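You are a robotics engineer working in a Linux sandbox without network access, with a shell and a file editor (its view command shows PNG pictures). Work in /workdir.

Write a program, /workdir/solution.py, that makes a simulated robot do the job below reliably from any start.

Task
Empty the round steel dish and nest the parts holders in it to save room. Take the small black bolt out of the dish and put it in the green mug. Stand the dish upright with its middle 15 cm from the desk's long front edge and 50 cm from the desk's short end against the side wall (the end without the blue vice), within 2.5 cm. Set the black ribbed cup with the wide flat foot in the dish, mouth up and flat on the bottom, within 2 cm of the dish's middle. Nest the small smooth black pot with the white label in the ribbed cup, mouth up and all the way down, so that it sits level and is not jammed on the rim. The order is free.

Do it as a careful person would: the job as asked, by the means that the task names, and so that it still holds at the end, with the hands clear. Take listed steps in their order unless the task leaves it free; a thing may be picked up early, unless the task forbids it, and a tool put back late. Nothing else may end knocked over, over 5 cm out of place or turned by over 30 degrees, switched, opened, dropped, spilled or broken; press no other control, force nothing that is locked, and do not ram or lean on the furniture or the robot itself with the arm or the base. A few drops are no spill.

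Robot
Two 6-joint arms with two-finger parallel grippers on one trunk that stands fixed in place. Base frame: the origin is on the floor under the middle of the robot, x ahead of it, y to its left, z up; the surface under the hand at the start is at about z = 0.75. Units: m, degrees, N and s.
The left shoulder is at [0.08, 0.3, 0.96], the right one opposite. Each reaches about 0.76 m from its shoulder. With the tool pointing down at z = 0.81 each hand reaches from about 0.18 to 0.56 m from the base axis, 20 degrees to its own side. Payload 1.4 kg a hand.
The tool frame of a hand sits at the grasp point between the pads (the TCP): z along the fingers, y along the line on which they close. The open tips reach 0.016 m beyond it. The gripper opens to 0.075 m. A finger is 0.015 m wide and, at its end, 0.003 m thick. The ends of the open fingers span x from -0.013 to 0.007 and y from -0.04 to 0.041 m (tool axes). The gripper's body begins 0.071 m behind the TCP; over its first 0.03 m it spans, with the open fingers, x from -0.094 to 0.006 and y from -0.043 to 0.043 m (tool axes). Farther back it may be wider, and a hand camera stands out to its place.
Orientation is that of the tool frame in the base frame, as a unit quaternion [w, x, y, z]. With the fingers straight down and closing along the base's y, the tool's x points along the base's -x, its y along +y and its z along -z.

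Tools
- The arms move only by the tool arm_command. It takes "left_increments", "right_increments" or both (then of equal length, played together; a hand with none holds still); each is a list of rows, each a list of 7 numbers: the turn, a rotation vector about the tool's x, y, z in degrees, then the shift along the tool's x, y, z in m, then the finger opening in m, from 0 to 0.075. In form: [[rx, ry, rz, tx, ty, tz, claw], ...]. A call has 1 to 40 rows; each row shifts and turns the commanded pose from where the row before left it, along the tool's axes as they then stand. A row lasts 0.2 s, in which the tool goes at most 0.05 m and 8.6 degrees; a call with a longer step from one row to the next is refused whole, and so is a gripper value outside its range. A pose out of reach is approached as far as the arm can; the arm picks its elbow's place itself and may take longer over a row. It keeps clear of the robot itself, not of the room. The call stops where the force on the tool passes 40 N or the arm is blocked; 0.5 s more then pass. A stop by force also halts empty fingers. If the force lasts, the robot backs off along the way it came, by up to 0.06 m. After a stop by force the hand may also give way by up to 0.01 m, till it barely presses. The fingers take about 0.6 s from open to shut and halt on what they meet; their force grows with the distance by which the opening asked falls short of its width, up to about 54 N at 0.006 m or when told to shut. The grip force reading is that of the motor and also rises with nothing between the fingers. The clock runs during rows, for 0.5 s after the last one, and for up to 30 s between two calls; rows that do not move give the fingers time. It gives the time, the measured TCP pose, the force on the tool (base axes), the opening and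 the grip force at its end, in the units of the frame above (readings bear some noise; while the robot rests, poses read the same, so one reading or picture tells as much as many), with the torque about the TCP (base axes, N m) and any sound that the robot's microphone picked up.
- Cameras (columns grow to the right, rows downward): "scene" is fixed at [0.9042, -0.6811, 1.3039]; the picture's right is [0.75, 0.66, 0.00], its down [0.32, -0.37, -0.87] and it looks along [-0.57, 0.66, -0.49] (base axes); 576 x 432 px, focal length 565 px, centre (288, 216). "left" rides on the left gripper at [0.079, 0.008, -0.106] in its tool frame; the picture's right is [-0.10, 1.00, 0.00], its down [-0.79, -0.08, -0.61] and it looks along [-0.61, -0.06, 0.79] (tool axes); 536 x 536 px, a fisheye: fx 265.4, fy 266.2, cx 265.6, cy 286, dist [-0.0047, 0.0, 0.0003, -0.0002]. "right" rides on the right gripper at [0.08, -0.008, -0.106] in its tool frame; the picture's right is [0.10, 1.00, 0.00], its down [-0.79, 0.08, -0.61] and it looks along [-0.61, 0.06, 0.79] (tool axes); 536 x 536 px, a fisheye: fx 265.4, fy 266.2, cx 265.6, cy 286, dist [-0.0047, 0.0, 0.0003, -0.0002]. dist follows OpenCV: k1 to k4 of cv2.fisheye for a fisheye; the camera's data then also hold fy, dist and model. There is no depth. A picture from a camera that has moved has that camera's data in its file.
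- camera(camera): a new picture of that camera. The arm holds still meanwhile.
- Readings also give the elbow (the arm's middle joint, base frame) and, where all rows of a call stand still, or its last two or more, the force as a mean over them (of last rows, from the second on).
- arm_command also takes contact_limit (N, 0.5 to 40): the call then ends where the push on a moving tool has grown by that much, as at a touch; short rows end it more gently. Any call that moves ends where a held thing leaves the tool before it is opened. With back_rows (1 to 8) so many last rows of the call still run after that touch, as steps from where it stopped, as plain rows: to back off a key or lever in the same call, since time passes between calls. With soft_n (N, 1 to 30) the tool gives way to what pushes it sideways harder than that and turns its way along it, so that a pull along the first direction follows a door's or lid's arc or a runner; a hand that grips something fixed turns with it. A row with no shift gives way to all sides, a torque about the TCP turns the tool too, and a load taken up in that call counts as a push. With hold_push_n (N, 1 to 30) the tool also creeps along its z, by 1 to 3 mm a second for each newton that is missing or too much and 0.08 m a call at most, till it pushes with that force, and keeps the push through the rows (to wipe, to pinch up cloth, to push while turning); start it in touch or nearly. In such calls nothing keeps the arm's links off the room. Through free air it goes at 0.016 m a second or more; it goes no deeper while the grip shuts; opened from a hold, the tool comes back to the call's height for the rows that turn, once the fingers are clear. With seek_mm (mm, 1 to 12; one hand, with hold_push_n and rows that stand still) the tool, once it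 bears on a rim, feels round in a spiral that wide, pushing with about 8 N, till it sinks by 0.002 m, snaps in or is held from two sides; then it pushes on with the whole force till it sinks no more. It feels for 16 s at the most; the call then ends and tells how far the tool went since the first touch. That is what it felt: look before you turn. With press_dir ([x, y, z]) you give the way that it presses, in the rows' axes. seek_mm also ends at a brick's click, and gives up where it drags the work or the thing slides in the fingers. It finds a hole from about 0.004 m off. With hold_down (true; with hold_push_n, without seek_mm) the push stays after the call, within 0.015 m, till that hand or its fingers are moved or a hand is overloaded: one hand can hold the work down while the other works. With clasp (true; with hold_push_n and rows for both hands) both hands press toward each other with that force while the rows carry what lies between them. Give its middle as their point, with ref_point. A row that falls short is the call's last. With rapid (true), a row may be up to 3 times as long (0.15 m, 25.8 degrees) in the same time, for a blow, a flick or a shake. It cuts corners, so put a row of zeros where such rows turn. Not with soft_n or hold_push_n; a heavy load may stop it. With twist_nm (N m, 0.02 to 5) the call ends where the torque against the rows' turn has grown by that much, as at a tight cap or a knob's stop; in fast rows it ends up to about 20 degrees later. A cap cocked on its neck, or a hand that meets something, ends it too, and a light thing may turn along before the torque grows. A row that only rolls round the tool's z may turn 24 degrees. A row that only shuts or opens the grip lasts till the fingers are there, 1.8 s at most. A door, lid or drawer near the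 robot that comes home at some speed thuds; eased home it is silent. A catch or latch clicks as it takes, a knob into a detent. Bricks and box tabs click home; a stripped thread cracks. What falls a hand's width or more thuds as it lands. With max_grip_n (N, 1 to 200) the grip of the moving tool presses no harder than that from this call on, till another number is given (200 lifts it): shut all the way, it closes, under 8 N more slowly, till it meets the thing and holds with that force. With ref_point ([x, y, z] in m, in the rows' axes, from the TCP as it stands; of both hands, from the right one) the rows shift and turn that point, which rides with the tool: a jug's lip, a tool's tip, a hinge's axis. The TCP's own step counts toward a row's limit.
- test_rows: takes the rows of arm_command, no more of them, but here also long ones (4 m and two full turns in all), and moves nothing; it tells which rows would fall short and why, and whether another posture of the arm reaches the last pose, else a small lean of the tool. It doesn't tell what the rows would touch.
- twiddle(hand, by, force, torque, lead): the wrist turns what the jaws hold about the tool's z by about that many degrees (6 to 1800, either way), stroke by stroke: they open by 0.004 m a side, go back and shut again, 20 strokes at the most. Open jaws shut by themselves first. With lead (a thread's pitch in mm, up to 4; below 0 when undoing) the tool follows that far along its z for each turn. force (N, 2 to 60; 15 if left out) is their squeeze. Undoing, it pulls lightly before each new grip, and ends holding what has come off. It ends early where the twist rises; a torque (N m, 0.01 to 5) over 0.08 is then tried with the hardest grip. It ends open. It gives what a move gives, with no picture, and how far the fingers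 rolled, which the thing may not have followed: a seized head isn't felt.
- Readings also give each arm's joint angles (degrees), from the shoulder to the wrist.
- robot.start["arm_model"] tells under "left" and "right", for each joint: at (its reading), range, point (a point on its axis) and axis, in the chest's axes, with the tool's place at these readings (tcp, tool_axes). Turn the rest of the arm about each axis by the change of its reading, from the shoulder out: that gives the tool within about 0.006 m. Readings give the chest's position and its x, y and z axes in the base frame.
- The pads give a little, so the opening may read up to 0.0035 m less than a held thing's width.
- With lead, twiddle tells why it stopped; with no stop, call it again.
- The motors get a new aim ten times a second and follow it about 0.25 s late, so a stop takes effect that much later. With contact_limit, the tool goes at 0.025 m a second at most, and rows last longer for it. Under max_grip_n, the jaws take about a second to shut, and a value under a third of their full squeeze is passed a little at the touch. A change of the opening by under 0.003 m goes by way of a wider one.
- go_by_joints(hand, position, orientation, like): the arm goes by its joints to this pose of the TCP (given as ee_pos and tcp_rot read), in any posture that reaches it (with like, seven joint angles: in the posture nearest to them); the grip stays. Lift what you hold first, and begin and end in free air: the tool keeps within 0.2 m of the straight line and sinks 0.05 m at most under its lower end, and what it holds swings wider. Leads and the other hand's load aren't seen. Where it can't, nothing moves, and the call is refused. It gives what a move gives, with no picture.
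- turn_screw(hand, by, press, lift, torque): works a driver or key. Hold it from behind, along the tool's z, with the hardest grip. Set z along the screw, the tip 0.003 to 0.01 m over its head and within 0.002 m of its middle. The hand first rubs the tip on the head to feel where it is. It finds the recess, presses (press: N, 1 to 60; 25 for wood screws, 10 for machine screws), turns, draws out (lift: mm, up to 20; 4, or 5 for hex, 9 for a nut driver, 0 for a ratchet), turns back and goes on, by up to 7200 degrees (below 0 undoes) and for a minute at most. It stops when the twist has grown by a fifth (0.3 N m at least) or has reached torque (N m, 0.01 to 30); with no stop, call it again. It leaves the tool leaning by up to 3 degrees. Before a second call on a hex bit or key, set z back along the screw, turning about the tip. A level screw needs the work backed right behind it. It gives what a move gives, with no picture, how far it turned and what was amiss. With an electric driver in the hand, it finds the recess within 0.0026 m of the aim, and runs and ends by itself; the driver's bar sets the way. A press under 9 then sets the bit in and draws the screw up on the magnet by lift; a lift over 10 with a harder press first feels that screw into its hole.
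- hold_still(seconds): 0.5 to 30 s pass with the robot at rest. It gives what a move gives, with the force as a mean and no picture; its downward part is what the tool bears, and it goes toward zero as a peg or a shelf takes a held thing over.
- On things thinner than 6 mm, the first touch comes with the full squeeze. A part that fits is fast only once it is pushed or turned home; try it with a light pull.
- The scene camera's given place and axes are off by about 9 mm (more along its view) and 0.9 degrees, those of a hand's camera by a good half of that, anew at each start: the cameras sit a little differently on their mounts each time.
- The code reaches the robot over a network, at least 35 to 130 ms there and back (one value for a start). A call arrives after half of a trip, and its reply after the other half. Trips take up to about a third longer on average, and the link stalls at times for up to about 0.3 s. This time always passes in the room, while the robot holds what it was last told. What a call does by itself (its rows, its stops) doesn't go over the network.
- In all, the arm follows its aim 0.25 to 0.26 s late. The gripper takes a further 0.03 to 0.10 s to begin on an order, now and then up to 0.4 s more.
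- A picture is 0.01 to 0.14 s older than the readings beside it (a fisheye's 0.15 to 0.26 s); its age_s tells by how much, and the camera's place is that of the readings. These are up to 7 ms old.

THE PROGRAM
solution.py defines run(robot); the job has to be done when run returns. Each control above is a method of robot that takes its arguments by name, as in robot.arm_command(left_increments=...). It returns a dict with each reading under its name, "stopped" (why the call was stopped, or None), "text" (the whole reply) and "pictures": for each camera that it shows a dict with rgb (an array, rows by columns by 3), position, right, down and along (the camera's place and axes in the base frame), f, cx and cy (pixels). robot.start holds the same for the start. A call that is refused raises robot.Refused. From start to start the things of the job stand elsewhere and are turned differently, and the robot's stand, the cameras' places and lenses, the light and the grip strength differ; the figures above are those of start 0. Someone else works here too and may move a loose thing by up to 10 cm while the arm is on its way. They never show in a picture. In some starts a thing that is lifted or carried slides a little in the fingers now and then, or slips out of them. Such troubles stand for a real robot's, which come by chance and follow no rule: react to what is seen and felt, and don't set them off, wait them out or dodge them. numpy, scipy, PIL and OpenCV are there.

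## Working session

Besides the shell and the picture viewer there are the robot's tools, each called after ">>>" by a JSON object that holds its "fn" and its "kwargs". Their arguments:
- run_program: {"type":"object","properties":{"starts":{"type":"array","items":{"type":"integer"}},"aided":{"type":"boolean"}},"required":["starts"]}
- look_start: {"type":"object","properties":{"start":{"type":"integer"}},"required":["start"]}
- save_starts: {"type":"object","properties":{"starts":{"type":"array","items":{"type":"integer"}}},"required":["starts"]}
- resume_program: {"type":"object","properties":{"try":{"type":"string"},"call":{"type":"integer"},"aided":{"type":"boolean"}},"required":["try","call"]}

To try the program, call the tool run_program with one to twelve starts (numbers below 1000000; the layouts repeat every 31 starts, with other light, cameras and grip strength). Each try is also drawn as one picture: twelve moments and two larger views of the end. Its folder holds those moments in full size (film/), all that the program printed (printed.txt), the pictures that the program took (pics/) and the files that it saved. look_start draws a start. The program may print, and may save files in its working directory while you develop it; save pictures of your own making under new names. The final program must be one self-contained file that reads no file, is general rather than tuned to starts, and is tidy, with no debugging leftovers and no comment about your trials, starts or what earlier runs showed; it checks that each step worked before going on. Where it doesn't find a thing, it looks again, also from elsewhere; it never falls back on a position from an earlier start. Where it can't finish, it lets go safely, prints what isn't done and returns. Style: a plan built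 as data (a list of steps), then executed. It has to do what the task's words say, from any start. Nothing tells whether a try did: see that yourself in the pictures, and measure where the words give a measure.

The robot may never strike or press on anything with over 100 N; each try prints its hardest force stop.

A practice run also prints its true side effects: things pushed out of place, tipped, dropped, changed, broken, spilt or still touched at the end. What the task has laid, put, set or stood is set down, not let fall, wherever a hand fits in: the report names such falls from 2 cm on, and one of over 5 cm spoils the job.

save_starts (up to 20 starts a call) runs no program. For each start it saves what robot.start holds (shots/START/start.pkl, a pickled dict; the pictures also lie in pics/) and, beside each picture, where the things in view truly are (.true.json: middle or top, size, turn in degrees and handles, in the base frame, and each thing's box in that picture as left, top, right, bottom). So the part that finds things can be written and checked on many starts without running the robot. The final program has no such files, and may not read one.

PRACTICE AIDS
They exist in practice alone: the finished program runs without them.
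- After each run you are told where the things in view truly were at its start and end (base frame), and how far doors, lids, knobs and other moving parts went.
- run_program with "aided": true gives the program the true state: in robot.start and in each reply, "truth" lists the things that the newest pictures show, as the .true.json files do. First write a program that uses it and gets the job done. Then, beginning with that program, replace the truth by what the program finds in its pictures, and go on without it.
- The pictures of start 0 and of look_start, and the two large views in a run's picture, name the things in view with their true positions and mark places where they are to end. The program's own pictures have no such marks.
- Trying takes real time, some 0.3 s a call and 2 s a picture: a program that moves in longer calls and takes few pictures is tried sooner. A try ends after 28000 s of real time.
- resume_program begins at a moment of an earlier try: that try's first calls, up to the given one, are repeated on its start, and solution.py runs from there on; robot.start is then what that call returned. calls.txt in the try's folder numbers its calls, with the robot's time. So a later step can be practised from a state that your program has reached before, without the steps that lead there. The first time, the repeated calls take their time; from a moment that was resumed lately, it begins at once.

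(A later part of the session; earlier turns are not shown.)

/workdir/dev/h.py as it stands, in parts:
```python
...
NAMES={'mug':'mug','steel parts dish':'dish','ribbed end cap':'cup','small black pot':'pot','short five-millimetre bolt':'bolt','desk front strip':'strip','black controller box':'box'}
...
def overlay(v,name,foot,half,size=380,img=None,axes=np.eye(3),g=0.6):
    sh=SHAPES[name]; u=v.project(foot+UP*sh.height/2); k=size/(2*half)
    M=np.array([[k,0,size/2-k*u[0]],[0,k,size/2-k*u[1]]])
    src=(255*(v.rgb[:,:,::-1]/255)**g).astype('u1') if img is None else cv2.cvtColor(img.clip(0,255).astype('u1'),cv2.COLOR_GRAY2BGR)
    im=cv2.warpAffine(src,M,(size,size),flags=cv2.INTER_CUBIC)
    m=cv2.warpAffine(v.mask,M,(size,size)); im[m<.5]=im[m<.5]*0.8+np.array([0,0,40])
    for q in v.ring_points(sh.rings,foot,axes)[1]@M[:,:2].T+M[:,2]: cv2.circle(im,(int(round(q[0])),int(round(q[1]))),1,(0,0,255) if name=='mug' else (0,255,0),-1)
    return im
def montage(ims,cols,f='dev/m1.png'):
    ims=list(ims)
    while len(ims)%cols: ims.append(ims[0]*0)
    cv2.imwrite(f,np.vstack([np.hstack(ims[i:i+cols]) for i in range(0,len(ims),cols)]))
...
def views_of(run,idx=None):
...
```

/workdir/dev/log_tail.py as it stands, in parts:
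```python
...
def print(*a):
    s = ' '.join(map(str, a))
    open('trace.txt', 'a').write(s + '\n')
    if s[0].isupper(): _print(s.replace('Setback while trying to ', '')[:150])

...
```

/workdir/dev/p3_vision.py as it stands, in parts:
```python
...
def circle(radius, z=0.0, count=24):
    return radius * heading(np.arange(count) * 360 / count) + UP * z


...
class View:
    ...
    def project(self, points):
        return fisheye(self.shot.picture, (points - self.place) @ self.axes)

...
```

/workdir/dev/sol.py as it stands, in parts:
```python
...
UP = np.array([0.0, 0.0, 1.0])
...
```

```bash
cd /workdir && cat dev/p3*.py dev/p4*.py
```

```text
GREY, SHADE, GREEN, WARMTH = range(4)
# A circular edge of a round thing: which part of it shows, in which layer of the picture,
# and whether that layer rises outward (1), falls (-1) or may do either (0).
Ring = namedtuple("Ring", "radius z shows layer sign")
# A round thing: the least slope that counts as one of its edges, and the least quality of a true fit.
Shape = namedtuple("Shape", "radius height contrast quality rings")
CUP_OUTLINE = [Ring(0.0291, 0.024, "outline", SHADE, 1), Ring(0.0353, 0.0037, "outline", SHADE, 1)]
SHAPES = {
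    "mug": Shape(0.040, 0.095, 3, 0.45, [Ring(0.0375, 0.095, "whole", GREY, 0), Ring(0.0378, 0.094, "near", GREEN, 1),
                                         Ring(0.0375, 0.0076, "near", GREEN, -1)]),
    "dish": Shape(0.075, 0.042, 3, 0.5, [Ring(0.074, 0.042, "whole", GREY, 0), Ring(0.062, 0.014, "inside", GREY, 0)]),
    "cup": Shape(0.036, 0.024, 5, 0.55, [*CUP_OUTLINE, Ring(0.0274, 0.024, "lip", SHADE, 1)]),
    "pot": Shape(0.028, 0.035, 5, 0.55, [Ring(0.0279, 0.035, "outline", SHADE, 1), Ring(0.0272, 0.035, "lip", SHADE, 1),
                                         Ring(0.0247, 0.0055, "near", SHADE, 1)]),
}
# The pot standing level in the cup, with its foot at each of these heights above the cup's.
SEATS = {f"nest {mm}": mm / 1000 for mm in range(1, 13)}
NESTS = ("nest 4", "nest 9")  # on the cup's floor, and bound just above it
for key, seat in SEATS.items():
    mouth = [ring._replace(z=ring.z + seat) for ring in SHAPES["pot"].rings[:2]]
    SHAPES[key] = Shape(0.036, mouth[0].z, 5, 0.5, mouth + CUP_OUTLINE)
BLEED = 0.9  # by how many pixels a black thing's edges seem drawn in, in the SHADE layer
ROUND = ("mug", "dish", "cup", "pot")
# A thing drawn onto a picture: how well its edges show, how well those of its weakest circle do,
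# and what share and what length of them is in view.
Fit = namedtuple("Fit", "name foot quality weakest seen length")


def merit(fit):
    return (fit.quality + fit.weakest / 2 - 0.4) * fit.length * (fit.seen > 0.4)


def sample(image, uv):
    flat = uv.astype(np.float32).reshape(uv.shape[0], -1, 2)
    out = cv2.remap(image, flat[..., 0], flat[..., 1], cv2.INTER_LINEAR)
    return out.reshape(uv.shape[:-1] + image.shape[2:])


def fisheye(picture, rays):
    """The pixels of rays that are given in the camera's axes."""
    r = np.hypot(rays[..., 0], rays[..., 1]) + 1e-12
    angle = np.arctan2(r, rays[..., 2])
    scale = angle * np.polyval([*picture["dist"][::-1], 1], angle * angle) / r
    return np.stack([picture["cx"] + picture["f"] * scale * rays[..., 0],
                     picture["cy"] + picture["fy"] * scale * rays[..., 1]], -1)


def circle(radius, z=0.0, count=24):
    return radius * heading(np.arange(count) * 360 / count) + UP * z


def hull_of(name):
    """Points all round a thing, from its foot."""
    if name not in SHAPES:
        return circle(radius_of(name))
    shape = SHAPES[name]
    return np.vstack([circle(0.8 * shape.radius), *(circle(ring.radius + 0.001, ring.z) for ring in shape.rings)])


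def radius_of(name):
    return SHAPES[name].radius if name in SHAPES else 0.014


def square(reach, cell):
    line = np.arange(-round(reach / cell), round(reach / cell) + 1) * cell
    x, y = np.meshgrid(line, line)
    return np.stack([x, y, 0 * x], -1)


class View:
    """A hand camera's picture, placed in the room, with the hand itself masked."""

    def __init__(self, shot):
        self.shot, arm = shot, shot.arm
        self.tool = arm.true_axes(shot.tcp, shot.axes)
        self.place, self.axes = shot.tcp + self.tool @ arm.camera_place, self.tool @ arm.camera_axes
        self.rgb = shot.picture["rgb"].astype(np.float32)
        self.grey = cv2.GaussianBlur(self.rgb.mean(2), (0, 0), 0.6)
        red, green, blue = np.moveaxis(cv2.GaussianBlur(self.rgb, (0, 0), 0.8), 2, 0)
        greenness = np.clip(150 * (green - np.maximum(red, blue)) / (green + 15), 0, 40)
        self.layers = np.dstack([self.grey, 40 * np.log(self.grey + 10), greenness, 100 * (red - blue) / (red + blue + 15)])
        v, u = np.indices(self.grey.shape)
        lit = np.hypot(u - shot.picture["cx"], v - shot.picture["cy"]) < 1.06 * shot.picture["f"]
        self.mask = np.pad(lit[5:-5, 5:-5], 5).astype(np.float32)
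        parts = [box_corners((0.007, -0.094), (-0.05, 0.05), (-0.056, -0.095)),
                 box_corners((-0.012, -0.075), (-0.033, 0.033), (-0.09, -0.2))]
        for side in (-1, 1):
            sections = finger_sections(shot.opening, side)
            parts += [np.vstack(pair) for pair in zip(sections, sections[1:])]
        for part in parts:
            self.hide(shot.tcp + ((part[:, None] + part) / 2).reshape(-1, 3) @ self.tool.T)

    def project(self, points):
        return fisheye(self.shot.picture, (points - self.place) @ self.axes)

    def hide(self, points):
        outline = cv2.convexHull(self.project(points).round().astype(np.int32))
        cv2.fillConvexPoly(self.mask, outline, 0)
        cv2.polylines(self.mask, [outline], True, 0, 5)

    def hide_round(self, name, foot):
        shape = SHAPES[name]
        self.hide(foot + np.vstack([circle(shape.radius + 0.002, z) for z in (0, shape.height)]))

    def ring_peaks(self, name, around, reach, count=6):
        """The places near a point where the picture best shows a thing's circles."""
        shape, cell = SHAPES[name], 0.002
        grid = around + square(reach + shape.radius, cell)
        votes = 0
        for ring in shape.rings:
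            uv = self.project(grid + UP * ring.z)
            dy, dx = np.gradient(cv2.GaussianBlur(sample(self.layers, uv)[..., ring.layer], (0, 0), 1.0))
            slope = (dx + 1j * dy) / np.sqrt(dx ** 2 + dy ** 2 + shape.contrast ** 2 / 4) * (sample(self.mask, uv) > 0.99)
            offset = square(ring.radius + 0.005, cell) @ [-1, -1j, 0]
            band = np.exp(-0.5 * ((abs(offset) - ring.radius) / 0.002) ** 2)
            power = 1 if ring.sign else 2
            kernel = (ring.sign or 1) * band / band.sum() * np.exp(-1j * power * np.angle(offset))
            votes = votes + fftconvolve(slope ** power, kernel, "same").real
        votes[apart(grid, around) > reach] = 0
        peaks = (votes == cv2.dilate(votes, np.ones((5, 5) if self.close_to(name) else (15, 15)))) & (votes > 0.2)
        return grid[peaks][np.argsort(-votes[peaks])[:count]]

    def ring_points(self, rings, foot, axes):
        """The points of a thing's circles that should show.

        Returns their offsets, pixels, outward normals and kinds (circle, layer, sign), and the share that is not masked.
        """
        eye = (self.place - foot) @ axes

        def radius_at(points, z):
            return apart(eye + (points - eye) * (z - eye[2]) / (points[:, 2:] - eye[2]), 0)

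        rows, discs = [], [(ring.radius - 1e-4, ring.z) for ring in rings]
        discs += [(min(discs)[0], z) for z in np.linspace(0.004, rings[0].z, 6)]
        for number, ring in enumerate(rings):
            p = circle(ring.radius, ring.z, 72)
            if ring.shows == "outline":
                p = p[np.all([radius_at(p, z) > radius for radius, z in discs], 0)]
            elif ring.shows == "inside":
                p = p[radius_at(p, rings[0].z) < rings[0].radius - 0.003]
            elif ring.shows in ("near", "lip"):
                p = p[(p[:, :2] * unit((eye - p)[:, :2])).sum(1) > 0.2 * ring.radius]
            rows += [[*point, number, ring.layer, ring.sign] for point in p]
        points, kinds = np.hsplit(np.array(rows), [3])
        uv = self.project(foot + points @ axes.T)
        along = unit(self.project(foot + (points + 0.01 * np.cross(UP, points)) @ axes.T) - uv)
        free = sample(self.mask, uv) > 0.99
        return points[free] @ axes.T, uv[free], along[free, ::-1] * [-1, 1], kinds[free].astype(int), free.mean()

    def fit_round(self, name, foot, axes=np.eye(3), height_doubt=0.008):
        """Draws a thing's circles onto the picture's edges, starting from a guess of its foot."""
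        shape, guess = SHAPES[name], foot
        for reach in (7, 5, 3, 2, 2):
            points, uv, normal, kinds, seen = self.ring_points(shape.rings, foot, axes)
            if len(points) < 12:
                return Fit(name, foot, 0.0, 0.0, 0.0, 0.0)
            expected = uv - normal * BLEED * (kinds[:, 1:2] == SHADE)
            shift, strength = edges_near(self.layers, expected, normal, *kinds.T[1:], reach)
            weight = strength ** 2 / (strength ** 2 + shape.contrast ** 2)
            nudged = self.project(foot + points + 1e-4 * np.eye(3)[:, None])
            jacobian = ((nudged - uv) * normal).sum(2).T / 1e-4
            prior, step = np.diag([100, 100, height_doubt ** -2]), np.zeros(3)
            for scale in (reach, reach / 2, reach / 3, reach / 3):
                weighted = jacobian.T * weight / (1 + ((shift - jacobian @ step) / scale) ** 2) ** 2 / 8
                step = np.linalg.solve(weighted @ jacobian + prior, weighted @ shift + prior @ (guess - foot))
            foot = foot + step
        slack = 0.5 + 0.1 / np.linalg.norm(foot - self.place)
        backing = weight * np.exp(-0.5 * ((shift - jacobian @ step) / slack) ** 2)
        circles = [backing[kinds[:, 0] == number] for number, ring in enumerate(shape.rings) if ring.shows != "lip"]
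        weakest = min((part.mean() for part in circles if len(part) > 15), default=0)
        return Fit(name, foot, backing.mean(), weakest, seen, apart(points, 0).sum() * 2 * np.pi / 72)

    def fit_askew(self, name, foot):
        """The foot under a thing's top if the picture shows the thing near this place and clearly tilted; or None."""
        rise, level, tilted = UP * SHAPES[name].height, [], []
        for swing in square(20, 5).reshape(-1, 3):
            axes = turn(np.radians(swing))
            fit = self.fit_round(name, foot + rise - axes @ rise, axes)
            (level if np.linalg.norm(swing) < 6 else tilted).append(fit._replace(foot=fit.foot + axes @ rise - rise))
        level, tilted = (max(fits, key=lambda fit: fit.quality) for fits in (level, tilted))
        clear = tilted.seen > 0.6 and tilted.quality > max(level.quality + 0.09, SHAPES[name].quality)
        return tilted.foot if clear else None

    def shows_seated(self, foot):
        """Whether the pot, with its foot near this point, is right down on the cup's floor."""
        rise = UP * SHAPES["pot"].height
        top = self.best_fit("pot", foot + rise, foot[2]).foot + rise
        tops = [self.slide(top, top[2] + dz) for dz in (-0.004, 0, 0.004)]
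        quality = [max(self.fit_round(name, top - UP * SHAPES[name].height).quality for top in tops) for name in SEATS]
        return max(quality) > 0.5 and list(SEATS.values())[gaussian_filter1d(quality, 1).argmax()] < 0.0055

    def slide(self, point, z):
        """The point at another height that shows at the same pixel."""
        return self.place + (point - self.place) * (z - self.place[2]) / (point[2] - self.place[2])

    def best_fit(self, name, top, support):
        """The best fit of a thing whose top shows where this point does."""
        height = SHAPES[name].height
        errors = (-0.012, -0.006, 0, 0.006, 0.012) if self.close_to(name) else (-0.006, 0, 0.006)
        return max((self.fit_round(name, self.slide(top, support + height + dz) - UP * height) for dz in errors), key=merit)

    def close_to(self, name):
        """Whether the camera is so low over a thing that the arm's own error in height matters."""
        return self.place[2] < DESK + SHAPES[name].height + 0.22

    def find_round(self, name, around, reach, support, rivals=()):
        """The true fits near a point of a thing, and of its rivals in the same places.

        support gives the height that a thing would stand at.
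        """
        shape, guesses, fits = SHAPES[name], [around], []
        for dz in (0, -0.01, 0.01) if self.close_to(name) else (0,):
            peaks = self.ring_peaks(name, around + UP * (support(name, around) + dz - around[2]), reach)
            guesses += [self.slide(peak, support(name, peak) + dz) for peak in peaks]
        for fit in sorted((self.fit_round(name, guess) for guess in guesses), key=merit, reverse=True)[:8]:
            new = all(apart(fit.foot, other.foot) > 0.004 for other in fits)
            if new and fit.quality > 0.6 * shape.quality and fit.seen > 0.4:
                top = fit.foot + UP * shape.height
                fits += [fit, *(self.best_fit(other, top, support(other, fit.foot)) for other in {name, *rivals})]
        return [fit for fit in fits if self.is_true(fit)]

    def is_true(self, fit):
        if fit.quality < SHAPES[fit.name].quality or fit.seen < 0.45:
            return False
        return self.shows_green(fit.foot) if fit.name == "mug" else fit.name in ("dish", "pot") or fit.weakest > 0.28

    def overlap(self, one, other):
        """Whether two fits are drawn onto the same part of the picture."""
        a, b = (fit.foot + UP * SHAPES[fit.name].height for fit in (one, other))
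        return apart(self.slide(a, b[2]), b) < 0.035

    def shows_green(self, foot):
        """Whether the wall that a mug at this place turns to the camera is green."""
        side = bearing(self.place - foot) + np.arange(-40, 41, 10)
        uv = self.project(foot + 0.039 * heading(side) + np.array([0.03, 0.05, 0.07])[:, None, None] * UP)
        return np.mean((sample(self.layers[..., GREEN], uv) > 5) & (sample(self.mask, uv) > 0.99)) > 0.3

    def handle_votes(self, foot):
        """For every 10 degrees round the mug: how much speaks for its handle being there."""
        body = np.zeros_like(self.mask)
        hull = self.project(foot + np.vstack([circle(0.042), circle(0.042, SHAPES["mug"].height)]))
        cv2.fillConvexPoly(body, cv2.convexHull(hull.astype(np.int32)), 1)
        uv = self.project(foot + np.array([circle(r, z, 36) for r, z in ((0.06, 0.077), (0.071, 0.058), (0.062, 0.035))]))
        green = sample(cv2.dilate(self.layers[..., GREEN], np.ones((3, 3))), uv) > 8
        return (np.where(green, 1, -1) * sample(self.mask * (1 - body), uv)).sum(0)

    def find_bolt(self, around, reach):
        """The darkest bolt-sized bar near a point, at that point's height: how much darker it is, its middle and its yaw."""
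        cell = 0.0008
        grid, patch = around + square(reach + 0.02, cell), square(0.02, cell)
        uv = self.project(grid)
        shade = sample(self.layers[..., SHADE], uv)
        hidden = cv2.dilate((sample(self.mask, uv) < 0.99).astype(np.uint8), np.ones((15, 15))) > 0
        bars = []
        for yaw in range(0, 180, 6):
            along, across = patch @ heading(yaw), patch @ heading(yaw + 90)

            def mean(x, y, half_length, half_width):
                box = (abs(along - x) < half_length) & (abs(across - y) < half_width)
                return cv2.filter2D(shade, -1, box / box.sum())

            bar = mean(0, 0, 0.012, 0.0012)
            sides = [mean(0, y, 0.009, 0.0012) for y in (-0.0062, 0.0062)]
            ends = [mean(x, 0, 0.0015, 0.002) for x in (-0.0175, 0.0175)]
            contrast = np.where(hidden | (apart(grid, around) > reach), 0, np.min(sides + ends, 0) - bar)
            best = np.unravel_index(contrast.argmax(), contrast.shape)
            bars.append((contrast[best], grid[best], yaw))
        return max(bars, key=lambda bar: bar[0])


def edges_near(layers, uv, normal, layer, signs, reach):
    """How far along each normal the strongest near edge lies, in pixels, and how strong it is."""
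    steps = np.arange(-reach - 1, reach + 1.01, 0.5)
    line = sample(layers, uv[:, None] + steps[:, None] * normal[:, None])[np.arange(len(uv)), :, layer]
    slope, steps = line[:, 2:] - line[:, :-2], steps[1:-1]
    slope = np.where(signs[:, None] == 0, abs(slope), signs[:, None] * slope)
    best = (slope * np.exp(-0.5 * (steps / reach) ** 2))[:, 1:-1].argmax(1) + 1
    before, peak, after = (slope[np.arange(len(best)), best + d] for d in (-1, 0, 1))
    fraction = np.clip((before - after) / np.minimum(before - 2 * peak + after, -1e-6), -2, 2) / 4
    return steps[best] + fraction, np.maximum(peak, 0)


def calibrate_mount(arm, shots):
    """Puts the hand's camera where it must sit for the open fingertips to show as they do."""
    picture = shots[0].picture
    brightest = np.max([shot.picture["rgb"].mean(2) for shot in shots], 0).astype(np.float32)
    corners = TIP + np.array([[0, -0.0385, 0], [0, 0.0385, 0]])

    def pixels(place):
        return fisheye(picture, (corners - place) @ arm.camera_axes)

    found = []
    for (u, v), inward in zip(pixels(arm.camera_place).astype(int), (0.25, -0.25)):
        patch = cv2.resize(brightest[v - 45:v + 50, u - 45:u + 45], None, fx=4, fy=4, interpolation=cv2.INTER_CUBIC)
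        dark = patch < np.sqrt(np.prod(np.percentile(patch, [5, 55]) + 10)) - 10
        _, labels = cv2.connectedComponents(dark.astype(np.uint8))
        y, x = np.nonzero(labels == np.bincount(labels[-1], labels[-1] > 0).argmax())
        point = inward * x - y > np.max(inward * x - y) - 2
        found.append(np.array([x[point].mean(), y[point].mean()]) / 4 + [u - 45.375, v - 45.375])
    fit = least_squares(lambda place: (pixels(place) - found).ravel(), arm.camera_place)
    if abs(fit.fun).max() < 3 and np.linalg.norm(fit.x - arm.camera_place) < 0.025:
        arm.camera_place = fit.x


def straight_lines(view):
    """For each straight edge in a picture: the normal of its plane of sight (camera axes), and its doubt."""
    half, focal = 550, 280
    rays = square(half, 1) + UP * focal
    flat = sample(255 * (view.rgb.mean(2) / 255) ** 0.7, fisheye(view.shot.picture, rays)).astype(np.uint8)
    ends = cv2.createLineSegmentDetector(cv2.LSD_REFINE_STD, 0.7, 0.6, 1.0).detect(flat)[0].reshape(-1, 2, 2)
    ends = unit(np.dstack([ends - half, np.full(ends.shape[:2], focal)]))
    normals = np.cross(ends[:, 0], ends[:, 1])
    lengths = np.linalg.norm(normals, axis=1)
    free = sample(cv2.erode(view.mask, np.ones((11, 11))), fisheye(view.shot.picture, ends.sum(1))) > 0.99
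    keep = free & (lengths > 0.05)
    return unit(normals[keep]), 0.0012 / lengths[keep] + 0.006


def calibrate_wrist(arm, shots):
    """Sets the wrist's tilt errors so that the room's edges run level or upright.

    Returns the room's turn as this hand sees it, in degrees mod 90.
    """
    lines = [straight_lines(View(shot)) for shot in shots]
    doubt = np.concatenate([d for _, d in lines])

    def misses(x):
        arm.wrist_error = np.array([x[0], x[1], 0])
        normals = np.vstack([n @ (arm.true_axes(s.tcp, s.axes) @ arm.camera_axes).T for s, (n, _) in zip(shots, lines)])
        return abs(normals @ turn(UP * x[2])).min(1) / doubt

    guesses = box_corners((-0.04, 0, 0.04), (-0.04, 0, 0.04), np.radians(np.arange(0, 90, 2)))
    x = min(guesses, key=lambda x: np.log1p(misses(x) ** 2 / 4).sum())
    for scale in (2, 1, 0.6):
        x = least_squares(misses, x, loss="cauchy", f_scale=scale).x
    arm.wrist_error = np.array([x[0], x[1], 0])
    return np.degrees(x[2])


def common_turn(sightings):
    """The turn of all cameras about the upright, in degrees, by which they best agree on where things are."""
    pull, hold = 0.0, 0.03 ** -2
    for pairs in sightings:
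        eyes = np.array([view.place for view, _ in pairs])
        rays = np.array([foot for _, foot in pairs]) - eyes
        weights = 1 / (0.004 ** 2 + 0.02 ** 2 * apart(rays, 0) ** 2)
        feet, swing = eyes + rays, np.cross(UP, rays)
        feet, swing = (v - np.average(v, 0, weights) for v in (feet, swing))
        pull -= weights @ (feet * swing).sum(1)
        hold += weights @ (swing * swing).sum(1)
    return np.degrees(pull / hold)


def rise_across(view, layer, points):
    """The rise of a layer from row to row of these points, as a median over the columns in view."""
    uv = view.project(points)
    values = sample(np.log(view.grey + 5) if layer == GREY else view.layers[..., layer], uv)
    free = sample(view.mask, uv) > 0.99
    values = gaussian_filter1d(values, 1.5, axis=0)
    rise = np.ma.masked_array(np.roll(values, -5, 0) - np.roll(values, 5, 0), ~(np.roll(free, -9, 0) & np.roll(free, 9, 0)))
    rise[:9] = rise[-9:] = np.ma.masked
    return np.where(rise.count(1) > 0.3 * points.shape[1], np.ma.median(rise, 1).filled(0), 0)


def trust(view, point):
    """How much a picture's word on a point counts."""
    return np.linalg.norm(point - view.place) ** -4


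def consensus(estimates, what):
    """The weighted mean of those (value, weight) pairs that lie near the best-backed value."""
    if not estimates:
        raise Setback(f"{what} was not seen")
    values, weights = np.array([v for v, _ in estimates]), np.array([w for _, w in estimates])
    near = np.linalg.norm((values[:, None] - values).reshape(len(values), len(values), -1), axis=2) < 0.025
    backers = near[(near @ np.sqrt(weights)).argmax()]
    return np.average(values[backers], 0, weights[backers])


def front_edge(views, inward, along, feet):
    """How far inward the desk's front edge lies: the last brightening line before the things."""
    depths = (feet @ inward).min() + np.arange(-0.3, -0.01, 0.001)
    stretch = np.median(feet @ along) + np.arange(-0.15, 0.15, 0.003)
    points = depths[:, None, None] * inward + stretch[:, None] * along + UP * DESK
    estimates = []
    for view in views:
        rise = rise_across(view, GREY, points)
        peaks, _ = find_peaks(rise, height=max(0.1, 0.3 * rise.max()))
        if len(peaks):
            estimates.append((depths[peaks[-1]], trust(view, points[peaks[-1]].mean(0))))
    return consensus(estimates, "the desk's front edge")


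def wall_end(views, inward, along, feet, front):
    """How far along the desk ends: just before that, the wood's warm colour gives way to the side wall's grey."""
    places = (feet @ along).max() + np.arange(0.01, 0.6, 0.001)
    points = places[:, None, None] * along + (front + np.arange(0.015, 0.25, 0.002))[:, None] * inward + UP * DESK
    estimates = []
    for view in views:
        fall = -rise_across(view, WARMTH, points)
        if fall.max() > 3:
            estimates.append((places[fall.argmax()] + 0.004, trust(view, points[fall.argmax()].mean(0))))
    return consensus(estimates, "the desk's end at the wall")
```

```bash
cd /workdir && ls runs | tail -8; cat dev/calls.py dev/pics.py; cat dev/log_tail.py; cat runs/030_start65/printed.txt | head -30; python3 dev/calls.py 030_start65 30 70
```

```text
028_start29
029_start29
030_start27
030_start29
030_start32
030_start44
030_start58
030_start65
from h import *
C=pickle.load(open(sys.argv[1]+'/calls.pkl','rb')); st,_=pickle.load(open(sys.argv[1]+'/log.pkl','rb')); R=Fake(st); arms={h:Arm(R,h) for h in('left','right')}
a0,a1=(int(sys.argv[2]),int(sys.argv[3])) if len(sys.argv)>2 else (0,9999); k=-1
for i,(n,kw,r) in enumerate(C):
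    if n=='camera': k+=1
    if not a0<=i<a1: continue
    w='/'.join(r['where'].split('/')[-3:])
    if n=='camera': print(i,'PIC',k,w); continue
    h=r['side']; a=arms[h]; a.reading=r; a.wrist_error=r['cal'][0]; rows=np.array(kw.get(h+'_increments',[[0]*7]))
    d=rows[:,3:6].sum(0)@a.read_pose()[1].T
    print(i,h[0],w[-34:].ljust(34),'d',(d*1000).round(0).astype(int),'tip',a.tip*1000,a.stance,'w%.1f'%(a.width*1000),'F',np.round(r[h+'_wrist_force']).astype(int),(r['stopped'] or '')[:70])
from h import *
st,log=pickle.load(open(sys.argv[1]+'/log.pkl','rb'))
print('; '.join(f"{i}{h[0]} {'/'.join(r['where'].split('/')[-4:-1])}{'+'+r['load'][0] if r['load'] else ''}" for i,(h,c,r) in enumerate(log) if 'look_round' not in r['where'] and (len(sys.argv)<3 or int(sys.argv[2])<=i<int(sys.argv[3]))))


import pickle as _pickle, sys as _sys, copy as _copy
class _Logged:
    def __init__(s, robot):
        s._r, s.start, s.Refused, s.log, s.last, s.calls = robot, robot.start, robot.Refused, [], robot.start, []
    def __getattr__(s, name):
        def call(**k):
            r = getattr(s._r, name)(**k)
            f, where, arm = _sys._getframe(1), [], None
            while f and f.f_code.co_name != 'run':
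                where.append(f.f_code.co_name)
                if isinstance(f.f_locals.get('self'), Arm): arm = f.f_locals['self']
                f = f.f_back
            where = '/'.join(w for w in where[::-1] if w not in ('command', 'follow', 'go', 'snap'))
            state = dict(where=where, side=arm and arm.side, cal=arm and (arm.wrist_error.copy(), arm.camera_place.copy()), load=arm and arm.load and (arm.load.name, arm.load_points(), arm.load.foot))
            if name == 'camera': s.log.append((k['camera'], len(s.calls), {**s.last, **r, **state, 'things': _copy.deepcopy(JOB.bench.things), 'spot': JOB.bench.spot if JOB.surveyed() else 0 * UP}))
            elif 'time' in r: s.last = r
            s.calls.append((name, k, {**{a: b for a, b in r.items() if a not in ('pictures',)}, **state}))
            return r
        return call
_run, _init = run, Job.__init__
def _i(self, robot):
    global JOB
    JOB = self; _init(self, robot)
Job.__init__ = _i
def run(robot):
    LOG = _Logged(robot)
    try: _run(LOG)
    finally:
        _pickle.dump((robot.start, LOG.log), open('log.pkl', 'wb')); _pickle.dump(LOG.calls, open('calls.pkl', 'wb'))
_print = print
def print(*a):
    s = ' '.join(map(str, a))
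    open('trace.txt', 'a').write(s + '\n')
    if s[0].isupper(): _print(s.replace('Setback while trying to ', '')[:150])

_attempt = attempt
def attempt(job, what, action, *arguments):
    t = _attempt(job, what, action, *arguments)
    if t is not None and not isinstance(t, Setback):
        import traceback; _print('CRASH', ''.join(traceback.format_exception(t))[-900:])
    return t
put the bolt in the mug: the fingers did not get hold of the bolt
put the bolt in the mug: the bolt is not where it was
All done.Traceback (most recent call last):
  File "/workdir/dev/calls.py", line 2, in <module>
    C=pickle.load(open(sys.argv[1]+'/calls.pkl','rb')); st,_=pickle.load(open(sys.argv[1]+'/log.pkl','rb')); R=Fake(st); arms={h:Arm(R,h) for h in('left','right')}
                  ~~~~^^^^^^^^^^^^^^^^^^^^^^^^^^^^^^^
FileNotFoundError: [Errno 2] No such file or directory: '030_start65/calls.pkl'
```

```bash
cd /workdir && cat dev/t36.py; python3 dev/t36.py 030_start27 | head -60
```

```text
# seating: true depth after each rock, and the cup's drift
from h import *
for run in sys.argv[1:]:
    C=pickle.load(open(run+'/calls.pkl','rb')); out=[]; prev=None
    for i,(n,k,r) in enumerate(C):
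        if n=='camera' or 'truth' not in r: continue
        T={NAMES.get(t['name']):t for t in r['truth'] if 'centre' in t}
        if not {'pot','cup','dish'}<=set(T): continue
        p,c,d=T['pot'],T['cup'],T['dish']; s='%d/%d'%(round((p['centre'][2]-c['centre'][2])*1000)-9,round((p['yaw']-c['yaw']+12.86)%25.714-12.86)); off=apart(np.array(c['centre']),np.array(d['centre']))*1000
        z=r[r['side']+'_ee_pos'][2]*1000 if r['side'] else 0
        if 'rock' in r['where']:
            if 'rock' not in prev[0]: out.append('| %s o%.0f z%.1f'%prev[1:])
            out.append('> %s z%.1f'%(s,z))
        if n=='hold_still': out.append('wait '+s)
        prev=(r['where'],s,off,z)
    print(run[5:],' '.join(out),'= %s o%.0f'%prev[1:3])Traceback (most recent call last):
  File "/workdir/dev/t36.py", line 4, in <module>
    C=pickle.load(open(run+'/calls.pkl','rb')); out=[]; prev=None
                  ~~~~^^^^^^^^^^^^^^^^^^^^^^^
FileNotFoundError: [Errno 2] No such file or directory: '030_start27/calls.pkl'
```

```bash
cd /workdir && python3 dev/calls.py runs/030_start65 30 64; python3 dev/pics.py runs/030_start65 0 40
```

```text
30 r take/approach/creep                d [  7   1 -10] tip [569.4 -40.9 856.5] [100.   10.8 -17.4] w26.4 F [-2 -1  1] 
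31 r take/approach/creep                d [ -1  -4 -10] tip [560.4 -45.9 835.9] [100.4   9.7 -14. ] w26.4 F [ 2  1 -2] 
32 r take/approach/creep                d [  7   1 -10] tip [565.9 -43.7 822.7] [100.2   9.8 -14.7] w26.4 F [ 4  3 -1] 
33 r take/approach/creep                d [  2  -1 -10] tip [573.2 -43.8 817.9] [ 99.9  10.5 -16.4] w26.4 F [7 4 0] 
34 r take/approach/creep                d [ -5  -1 -10] tip [569.5 -44.9 811.8] [100.2   9.9 -15.2] w26.4 F [5 2 0] 
35 r take/approach/creep                d [ -2   0 -10] tip [565.  -47.1 799.1] [100.2   9.7 -14.4] w26.4 F [-6 -4 -1] 
36 r take/approach/creep                d [ 3  2 -5] tip [570.4 -43.6 802.8] [100.   10.2 -15.6] w26.4 F [-9 -5  0] 
37 r take/approach/creep                d [-2 -1 -8] tip [566.5 -44.8 788.8] [100.1  10.  -15. ] w26.4 F [-2 -2 -1] 
38 PIC 9 approach/sight/look
39 r take/touch_down/creep              d [ -4  -1 -10] tip [558.2 -49.4 769.5] [100.2   9.7 -13.8] w26.4 F [ 1  0 -1] 
40 r take/touch_down/creep              d [ 4  3 -5] tip [567.2 -43.5 773.3] [ 99.7  10.5 -15.9] w26.4 F [7 4 0] 
41 r take/touch_down/creep              d [-5 -3 -5] tip [562.8 -45.8 767.8] [100.   10.2 -15. ] w26.4 F [-3 -2 -1] 
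42 r take/touch_down/creep              d [ 0  0 -5] tip [563.3 -45.8 767.3] [ 99.9  10.2 -15.2] w26.4 F [3 1 1] 
43 r take/touch_down/creep              d [-1  0 -5] tip [563.1 -45.7 765. ] [100.   10.1 -15.2] w26.4 F [-3  0  1] 
44 r take/touch_down/creep              d [-1 -1 -5] tip [563.7 -45.2 763.4] [100.1  10.  -15.4] w26.4 F [-11  -6   2] 
45 r take/touch_down/creep              d [-1 -1 -5] tip [564.1 -46.1 763.1] [100.   10.  -15.3] w26.6 F [-8 -6  4] 
46 r take/touch_down/creep              d [ 3  1 12] tip [564.5 -46.4 763.6] [100.   10.  -15.4] w26.4 F [-2  0  1] 
47 r play/take/grip                     d [0 0 0] tip [564.7 -46.2 763.8] [100.2  10.1 -15.5] w12.2 F [2 2 1] 
48 r take/touch_down/creep              d [-2  0 -5] tip [563.8 -45.3 761.4] [100.3  10.  -15.4] w12.2 F [-8 -5  2] 
49 r take/touch_down/creep              d [-1 -1 -5] tip [563.9 -45.9 761.4] [100.3  10.2 -15.5] w12.2 F [3 1 3] 
50 r take/touch_down/creep              d [-1  0 -5] tip [563.7 -45.2 761.2] [100.3  10.  -15.4] w12.2 F [-5 -3  4] 
51 r take/touch_down/creep              d [2 1 9] tip [563.7 -45.  761.7] [100.8   9.9 -16.1] w12.3 F [5 2 2] 
52 r play/take/grip                     d [0 0 0] tip [565.1 -44.8 765.2] [100.9  10.  -16.5] w0.0 F [2 1 3] 
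53 r take/release/grip                  d [0 0 0] tip [563.7 -45.1 763.9] [100.9   9.9 -16.2] w26.0 F [0 0 1] 
54 r take/release/creep                 d [ 0  0 10] tip [561.7 -45.8 763.9] [101.1   9.8 -15.7] w26.0 F [2 1 0] 
55 r take/release/creep                 d [ 2  1 10] tip [559.5 -47.6 765.4] [101.1   9.8 -15.4] w26.0 F [11  6 -3] 
56 r take/release/creep                 d [ 4  2 10] tip [562.1 -46.4 772.3] [101.  10. -16.] w26.0 F [-7 -4 -2] 
57 r take/release/creep                 d [ 1  1 10] tip [566.3 -42.9 783.6] [101.   10.2 -16.9] w26.0 F [-3 -3 -1] 
58 r take/release/creep                 d [-2 -2 10] tip [563.6 -44.6 795.4] [101.   10.  -16.7] w26.0 F [-9 -6 -1] 
59 r take/release/creep                 d [ 0  0 20] tip [563.3 -46.6 812.3] [101.    9.7 -16.1] w26.0 F [ 4  3 -2] 
60 r take/release/creep                 d [ 0  1 13] tip [565.2 -45.6 828. ] [100.9  10.1 -16.8] w26.0 F [11  6  1] 
61 r let_go/lift/creep                  d [ 0  0 10] tip [563.6 -46.5 833.2] [101.1   9.8 -16.4] w26.0 F [-2  0 -4] 
62 r let_go/lift/creep                  d [ 1  1 10] tip [569.5 -41.4 858.3] [101.1  11.  -18.4] w26.0 F [6 4 1] 
63 r visit/travel/creep                 d [0 0 7] tip [568.5 -42.3 862. ] [101.2  10.8 -17.9] w26.0 F [ 2  1 -1] 
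7r attempt/attempt/find_bolt; 8r take/approach/sight; 9r take/approach/sight; 17r take/approach/sight; 18r take/approach/sight; 19r take/approach/sight; 20r take/approach/sight; 21r drop_in_mug/approach/sight+bolt; 22r drop_in_mug/approach/sight+bolt; 23r bring/play/drop_in_mug; 24r attempt/attempt/find_bolt; 25l take/approach/sight; 26l take/approach/sight; 27l play/set_down/confirm; 28l take/approach/sight; 29l take/approach/sight; 30l bring/play/take+cup; 31l aim_into/approach/sight+cup; 32l play/set_down/confirm; 33l take/approach/sight; 34l take/approach/sight; 35l bring/play/take+pot; 36l aim_into/approach/sight+pot; 37l bring/play/set_down+pot; 38l play/set_down/confirm; 39l attempt/attempt/inspect
```

```bash
cd /workdir && python3 dev/t36.py runs/030_start*; cat dev/h.py
```

```text
030_start27 | 5/10 o3 z810.4 > 5/11 z810.4 > 5/10 z809.8 wait 13/8 | 5/9 o4 z810.3 > 5/9 z810.6 > 5/9 z810.2 wait 13/8 | 2/-5 o8 z808.2 > 1/0 z806.6 = 0/-1 o8
030_start29 | 5/11 o11 z810.5 > 5/11 z810.4 > 5/11 z810.7 wait 11/10 | 0/0 o9 z805.6 > 0/0 z805.7 = 0/1 o7
030_start32 | 3/-5 o3 z812.8 > 0/0 z810.2 = 0/0 o4
030_start44 | 1/-2 o7 z804.9 > 1/0 z805.6 = 0/0 o9
030_start58 | 5/9 o3 z812.1 > 3/6 z810.9 > 0/0 z808.2 = 0/0 o3
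030_start65 | 4/-6 o3 z803.3 > 1/0 z800.7 = 0/1 o4
import sys,pickle,json,glob,time; sys.path.insert(0,'/workdir/dev')
from sol import *
np.set_printoptions(precision=1,suppress=True,linewidth=220)
NAMES={'mug':'mug','steel parts dish':'dish','ribbed end cap':'cup','small black pot':'pot','short five-millimetre bolt':'bolt','desk front strip':'strip','black controller box':'box'}
def truth(n):
    T={}
    for f in glob.glob(f'/workdir/shots/{n%31}/pics/*.true.json')+glob.glob(f'/workdir/shots/{n%31+31}/pics/*.true.json'):
        for t in json.load(open(f))['things']:
            if t['name'] in NAMES: T[NAMES[t['name']]]=t
    P={k:np.array([*t['centre'][:2],t['foot_top_z'][0]]) for k,t in T.items() if 'centre' in t}
    if 'mug' in T:
        h=np.array(T['mug']['handles'][0])-P['mug']; h[2]=0; P['mug']=P['mug']-0.019*unit(h); P['handle']=unit(h)
    a=T['dish']['yaw']+90; P['inward']=heading(a); P['goal']=P['dish']+0.01*heading(a)+0.18*heading(a+90); P['boltyaw']=T['bolt']['yaw'] if 'bolt' in T else None
    return P
class Fake:
    def __init__(s,start): s.start=start
def load(f):
    st,log=pickle.load(open(f,'rb')); R=Fake(st); arms={h:Arm(R,h) for h in('left','right')}; shots=[]
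    for h,c,r in log:
        if h=='scene': continue
        a=arms[h]; a.reading=r; shots.append(Shot(a,r['pictures'][h],*a.read_pose(),a.width))
    return st,arms,shots
def overlay(v,name,foot,half,size=380,img=None,axes=np.eye(3),g=0.6):
    sh=SHAPES[name]; u=v.project(foot+UP*sh.height/2); k=size/(2*half)
    M=np.array([[k,0,size/2-k*u[0]],[0,k,size/2-k*u[1]]])
    src=(255*(v.rgb[:,:,::-1]/255)**g).astype('u1') if img is None else cv2.cvtColor(img.clip(0,255).astype('u1'),cv2.COLOR_GRAY2BGR)
    im=cv2.warpAffine(src,M,(size,size),flags=cv2.INTER_CUBIC)
    m=cv2.warpAffine(v.mask,M,(size,size)); im[m<.5]=im[m<.5]*0.8+np.array([0,0,40])
    for q in v.ring_points(sh.rings,foot,axes)[1]@M[:,:2].T+M[:,2]: cv2.circle(im,(int(round(q[0])),int(round(q[1]))),1,(0,0,255) if name=='mug' else (0,255,0),-1)
    return im
def montage(ims,cols,f='dev/m1.png'):
    ims=list(ims)
    while len(ims)%cols: ims.append(ims[0]*0)
    cv2.imwrite(f,np.vstack([np.hstack(ims[i:i+cols]) for i in range(0,len(ims),cols)]))
def quick(f,n):
    st,arms,shots=load(f); T=truth(n)
    for h,a in arms.items():
        S=[s for s in shots if s.arm is a and s.opening>0.07]; calibrate_mount(a,S); y=calibrate_wrist(a,S[:6])
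        a.wrist_error[2]+=np.radians(wrap((np.degrees(y)-bearing(T['inward']))*4)/4)
    return arms,shots,T
COL=[(0,0,255),(0,160,0),(255,0,0),(0,160,200),(200,0,200),(200,160,0),(0,0,0),(120,120,120)]*3
def plot(curves,w=600,h=190):
    im=np.full((h,w,3),255,'u1')
    if not curves: return im
    lo=min(c.min() for _,c in curves);hi=max(c.max() for _,c in curves)
    for k in range(13): cv2.line(im,(k*w//12,0),(k*w//12,h),(225,225,225) if k!=6 else (120,120,120),1)
    for i,c in curves: cv2.polylines(im,[np.c_[np.linspace(0,w,len(c)),h-5-(c-lo)/(hi-lo)*(h-10)].astype('i4')],False,COL[i],1,cv2.LINE_AA)
    cv2.putText(im,'%.0f..%.0f'%(lo,hi),(3,14),0,.5,(0,0,0),1); cv2.rectangle(im,(0,0),(w-1,h-1),(0,0,0)); return im
def views_of(run,idx=None):
    st,log=pickle.load(open(run+'/log.pkl','rb')); out={}
    last={h:r['cal'] for h,c,r in log}
    for i,(h,c,r) in enumerate(log):
        if idx is not None and i not in idx: continue
        a=Arm(Fake(st),h); a.reading=r; a.wrist_error,a.camera_place=last[h] if 'survey' in r['where'] else r['cal']
        v=View(Shot(a,r['pictures'][h],*a.read_pose(),a.width)); v.r=r; v.arm=a; v.load=r['load']; v.bare=v.mask.copy()
        if r['load']: tip,ax=a.pose(); v.hide(tip+(r['load'][1]@ax.T if len(r['load'][1])!=48 else ax@r['load'][2]+hull_of(r['load'][0])))
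        v.T={NAMES[t['name']]:np.array([*t['centre'][:2],t['foot_top_z'][0]]) for t in r.get('truth',[]) if t['name'] in NAMES and 'centre' in t}
        v.tilt={NAMES[t['name']]:t.get('tilt') for t in r.get('truth',[]) if t['name'] in NAMES}
        out[i]=v
    return out
```

```bash
cd /workdir && cat > dev/t37.py <<'E'
# bolt pick pictures with believed bolt and true bolt
from h import *
run=sys.argv[1]; idx=[int(a) for a in sys.argv[2:]]
V=views_of(run,set(idx)|{i+1 for i in idx}); ims=[]
for i in idx:
    v=V[i]; b=V[i+1].r['things'].get('bolt') if i+1 in V else None
    t=[t for t in v.r.get('truth',[]) if NAMES.get(t['name'])=='bolt']
    print(i,'before',v.r['things'].get('bolt',0*UP)*1000,'after',None if b is None else b*1000,'dish',v.r['things']['dish']*1000,'true',[(np.array(x['centre'])*1000,x['yaw']) for x in t],v.T.get('dish',0*UP)*1000)
    im=overlay(v,'dish',v.r['things']['dish'],130,420)
    if b is not None:
        u=v.project(v.r['things']['dish']+UP*.021); k=420/260; q=(v.project(b+UP*.0035)-u)*k+210; cv2.circle(im,tuple(int(x) for x in q),4,(0,0,255),1)
    ims.append(im)
montage(ims,3)
E
python3 dev/t37.py runs/030_start65 7 8 9 17 18 19
```

```text
7 before [0. 0. 0.] after [560.2 -41.7 757.3] dish [556.  -29.8 752.3] true [(array([560., -41., 767.]), -90.0)] [560. -30. 750.]
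8 before [560.2 -41.7 757.3] after [567.4 -41.7 757.3] dish [560.2 -33.7 744.3] true [(array([560., -41., 767.]), -90.0)] [560. -30. 750.]
9 before [567.4 -41.7 757.3] after [564.6 -41.8 757.3] dish [560.2 -33.7 744.3] true [(array([560., -41., 767.]), -90.0)] [560. -30. 750.]
17 before [564.6 -41.8 757.3] after [543.4 -40.9 757.3] dish [560.2 -33.7 744.3] true [(array([567., -39., 767.]), -78.0)] [560. -30. 750.]
18 before [543.4 -40.9 757.3] after [569.8 -44.1 757.3] dish [560.2 -33.7 744.3] true [(array([567., -39., 767.]), -78.0)] [560. -30. 750.]
19 before [569.8 -44.1 757.3] after [571.4 -43.3 757.3] dish [560.2 -33.7 744.3] true [(array([567., -39., 767.]), -78.0)] [560. -30. 750.]
```

View /workdir/dev/m1.png

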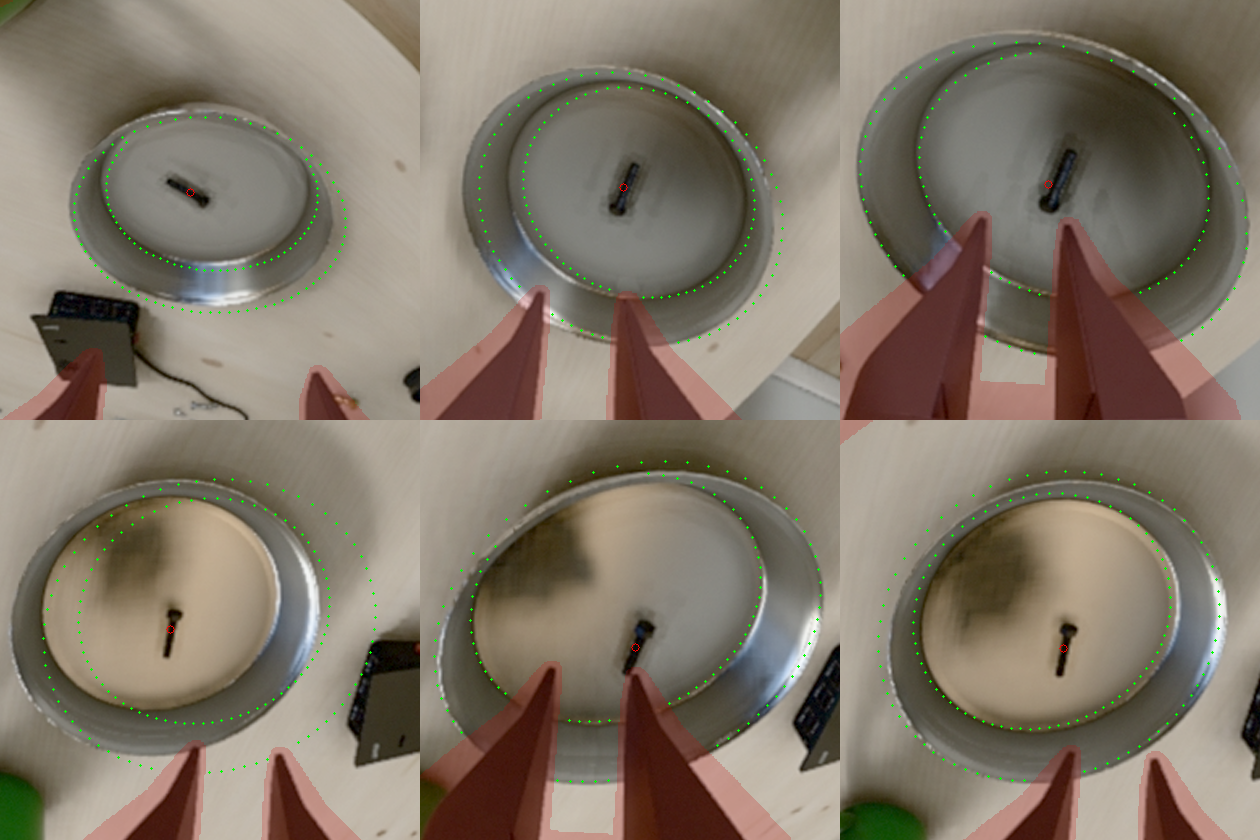

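```bash
cd /workdir && python3 dev/calls.py runs/030_start65 0 400 | awk '/PIC 16/{f=1} f{print} /PIC 20/{exit}' | cut -c1-150 | head -50; python3 dev/calls.py runs/030_start27 0 999 | grep -n "seat" | cut -c1-150 | head -24
```

```text
86 PIC 16 attempt/recover/look_round
87 r play/take/grip                     d [0 0 0] tip [ 293.4 -308.5  990.2] [25.1  0.2 -0.1] w25.8 F [ 3 -1  1] 
88 r take/approach/travel               d [ 292  -25 -101] tip [560.7 -41.  842.5] [-69.5  10.1  13.8] w25.8 F [ 7  3 -1] 
89 PIC 17 approach/sight/look
90 r take/approach/creep                d [-18   3 -11] tip [547.1 -34.9 841.4] [-69.8   9.7  17. ] w25.8 F [0 0 0] 
91 r take/approach/creep                d [ -5  -3 -10] tip [538.8 -40.  828.2] [-70.2  10.4  14.2] w25.8 F [-3 -2 -2] 
92 r take/approach/creep                d [  3   2 -10] tip [540.6 -39.8 820.2] [-70.1  10.3  14.4] w25.8 F [-1 -1 -1] 
93 r take/approach/creep                d [  2   2 -10] tip [547.1 -35.8 817.7] [-70.    9.7  16.2] w25.8 F [-1  0  1] 
94 r take/approach/creep                d [ -5  -2 -10] tip [542.5 -37.9 807.9] [-69.9   9.8  15. ] w25.8 F [-4 -3  1] 
95 r take/approach/creep                d [  0   0 -10] tip [543.  -37.2 800.8] [-69.9   9.9  15.3] w25.8 F [1 1 2] 
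96 r take/approach/creep                d [-1 -1 -6] tip [540.2 -38.5 789.6] [-69.9  10.   14.3] w25.8 F [-2 -1  0] 
97 PIC 18 approach/sight/look
98 r approach/travel/creep              d [ 0  0 20] tip [537.2 -41.5 796.6] [-69.9  10.1  13.2] w25.8 F [ 3  3 -2] 
99 r approach/travel/creep              d [ 2  3 20] tip [538.4 -38.5 813.7] [-69.6  10.   14.2] w25.8 F [-6 -3 -2] 
100 r approach/travel/creep              d [2 0 3] tip [542.9 -36.4 823. ] [-69.6  10.   15. ] w25.8 F [-1 -2 -1] 
101 r take/approach/travel               d [23 -6 20] tip [565.  -38.4 838.5] [-70.    9.9  19.2] w25.8 F [7 4 0] 
102 r approach/travel/settle             d [ 3 -3  4] tip [570.5 -42.8 840.9] [-70.3   9.8  20. ] w25.8 F [-6 -2 -2] 
103 PIC 19 approach/sight/look
104 r take/approach/creep                d [  0   2 -10] tip [573.7 -40.5 839.9] [-70.    9.9  21. ] w25.8 F [5 3 0] 
105 r take/approach/creep                d [ -3   0 -10] tip [569.9 -40.9 831.9] [-69.8  10.2  20.3] w25.8 F [-10  -5  -1] 
106 r take/approach/creep                d [  1   1 -10] tip [572.9 -40.2 828.4] [-69.9  10.   21. ] w25.8 F [-8 -3  1] 
107 r take/approach/creep                d [ -2   0 -10] tip [569.3 -40.3 816.6] [-69.8  10.1  19.8] w25.8 F [-2 -2  1] 
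108 r take/approach/creep                d [  1   0 -10] tip [570.1 -41.7 808.3] [-69.8  10.   19.9] w25.8 F [0 0 2] 
109 r take/approach/creep                d [  0   1 -10] tip [570.5 -41.5 799.5] [-69.8  10.   19.9] w25.8 F [0 0 1] 
110 r take/approach/creep                d [ 0  1 -5] tip [571.1 -40.5 794.4] [-69.8  10.   19.9] w25.8 F [0 0 2] 
111 PIC 20 approach/sight/look
215:214 l set_down/seat/rock                 d [0 0 0] tip [561.3 148.4 793.4] [-19.9  26.7  -0.1] w54.3 F [1 1 1] 
216:215 PIC 26 play/set_down/seat
217:216 l set_down/seat/rock                 d [0 0 0] tip [560.1 149.8 792.8] [-19.9  26.6  -0.1] w54.3 F [-2  1  3] 
218:217 PIC 27 play/set_down/seat
219:218 l seat/lift/creep                    d [1 0 6] tip [558.2 149.5 793.8] [-19.8  25.1  -0. ] w54.3 F [-3  2  1] 
220:219 l seat/lift/creep                    d [2 0 6] tip [556.2 150.2 795.7] [-20.3  23.7  -0. ] w54.3 F [-6  3  0] 
221:220 l seat/lift/creep                    d [3 0 5] tip [557.8 150.3 796.9] [-20.3  24.    0. ] w54.3 F [-2  1  0] 
222:221 l seat/lift/creep                    d [2 0 4] tip [560.7 148.5 796. ] [-19.9  25.   -0. ] w54.3 F [-1  1  0] 
223:222 l seat/lift/creep                    d [-1  1  5] tip [560.6 150.1 798.1] [-19.8  25.    0.1] w54.3 F [ 8 -2 -2] 
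224:223 l seat/lift/creep                    d [-1  0  3] tip [560.  149.5 800.9] [-19.9  25.   -0. ] w54.3 F [ 4 -1 -2] 
225:224 l seat/lift/wait                     d [0 0 0] tip [559.7 149.6 801.8] [-19.9  25.   -0. ] w54.5 F [ 3 -2 -2] 
226:225 l play/set_down/seat                 d [ 1 -2  0] tip [558.5 150.  802.1] [-7.4 24.8 -0.5] w54.5 F [-1  2 -1] 
227:226 l set_down/seat/creep                d [ 2 -2 -4] tip [561.2 147.9 805.4] [-7.1 25.5 -0.1] w54.5 F [-5  2  0] 
228:227 l set_down/seat/creep                d [-1  0 -4] tip [562.7 147.7 805.7] [-6.9 25.6  0.3] w54.5 F [-6  2  1] 
229:228 l set_down/seat/creep                d [-2  1 -4] tip [562.9 147.3 805.5] [-6.9 25.6  0.1] w54.5 F [-3  1  2] 
230:229 l set_down/seat/creep                d [-2  1 -4] tip [563.  147.2 805.2] [-6.8 25.6 -0. ] w54.5 F [-4  1  2] 
231:230 l set_down/seat/creep                d [-2  1 -4] tip [562.9 147.7 805. ] [-6.8 25.6 -0.1] w54.5 F [-2  0  3] 
232:231 l set_down/seat/creep                d [-2  1 -4] tip [563.1 147.3 804.5] [-7.  25.6 -0.1] w54.5 F [-1  0  4] 
233:232 l set_down/seat/creep                d [-3  1 -4] tip [563.1 147.9 804.2] [-7.1 25.7 -0.1] w54.5 F [-1  0  6] 
234:233 l set_down/seat/creep                d [ 8 -3 11] tip [566.6 145.9 803.5] [-6.8 27.8 -0.3] w54.5 F [-2  0  3] 
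318:317 l set_down/seat/rock                 d [0 0 0] tip [569.9 144.6 793.6] [-40.3  27.5   0.3] w53.8 F [ 5 -2  2] 
319:318 PIC 40 play/set_down/seat
320:319 l set_down/seat/rock                 d [0 0 0] tip [570.1 144.8 793.2] [-40.1  27.7   0.3] w53.8 F [-1  0  3] 
321:320 PIC 41 play/set_down/seatTraceback (most recent call last):
  File "/workdir/dev/calls.py", line 11, in <module>
    print(i,h[0],w[-34:].ljust(34),'d',(d*1000).round(0).astype(int),'tip',a.tip*1000,a.stance,'w%.1f'%(a.width*1000),'F',np.round(r[h+'_wrist_force']).astype(int),(r['stopped'] or '')[:70])
    ~~~~~^^^^^^^^^^^^^^^^^^^^^^^^^^^^^^^^^^^^^^^^^^^^^^^^^^^^^^^^^^^^^^^^^^^^^^^^^^^^^^^^^^^^^^^^^^^^^^^^^^^^^^^^^^^^^^^^^^^^^^^^^^^^^^^^^^^^^^^^^^^^^^^^^^^^^^^^^^^^^^^^^^^^^^^^^^^^^^^^^^^^^
BrokenPipeError: [Errno 32] Broken pipe
```

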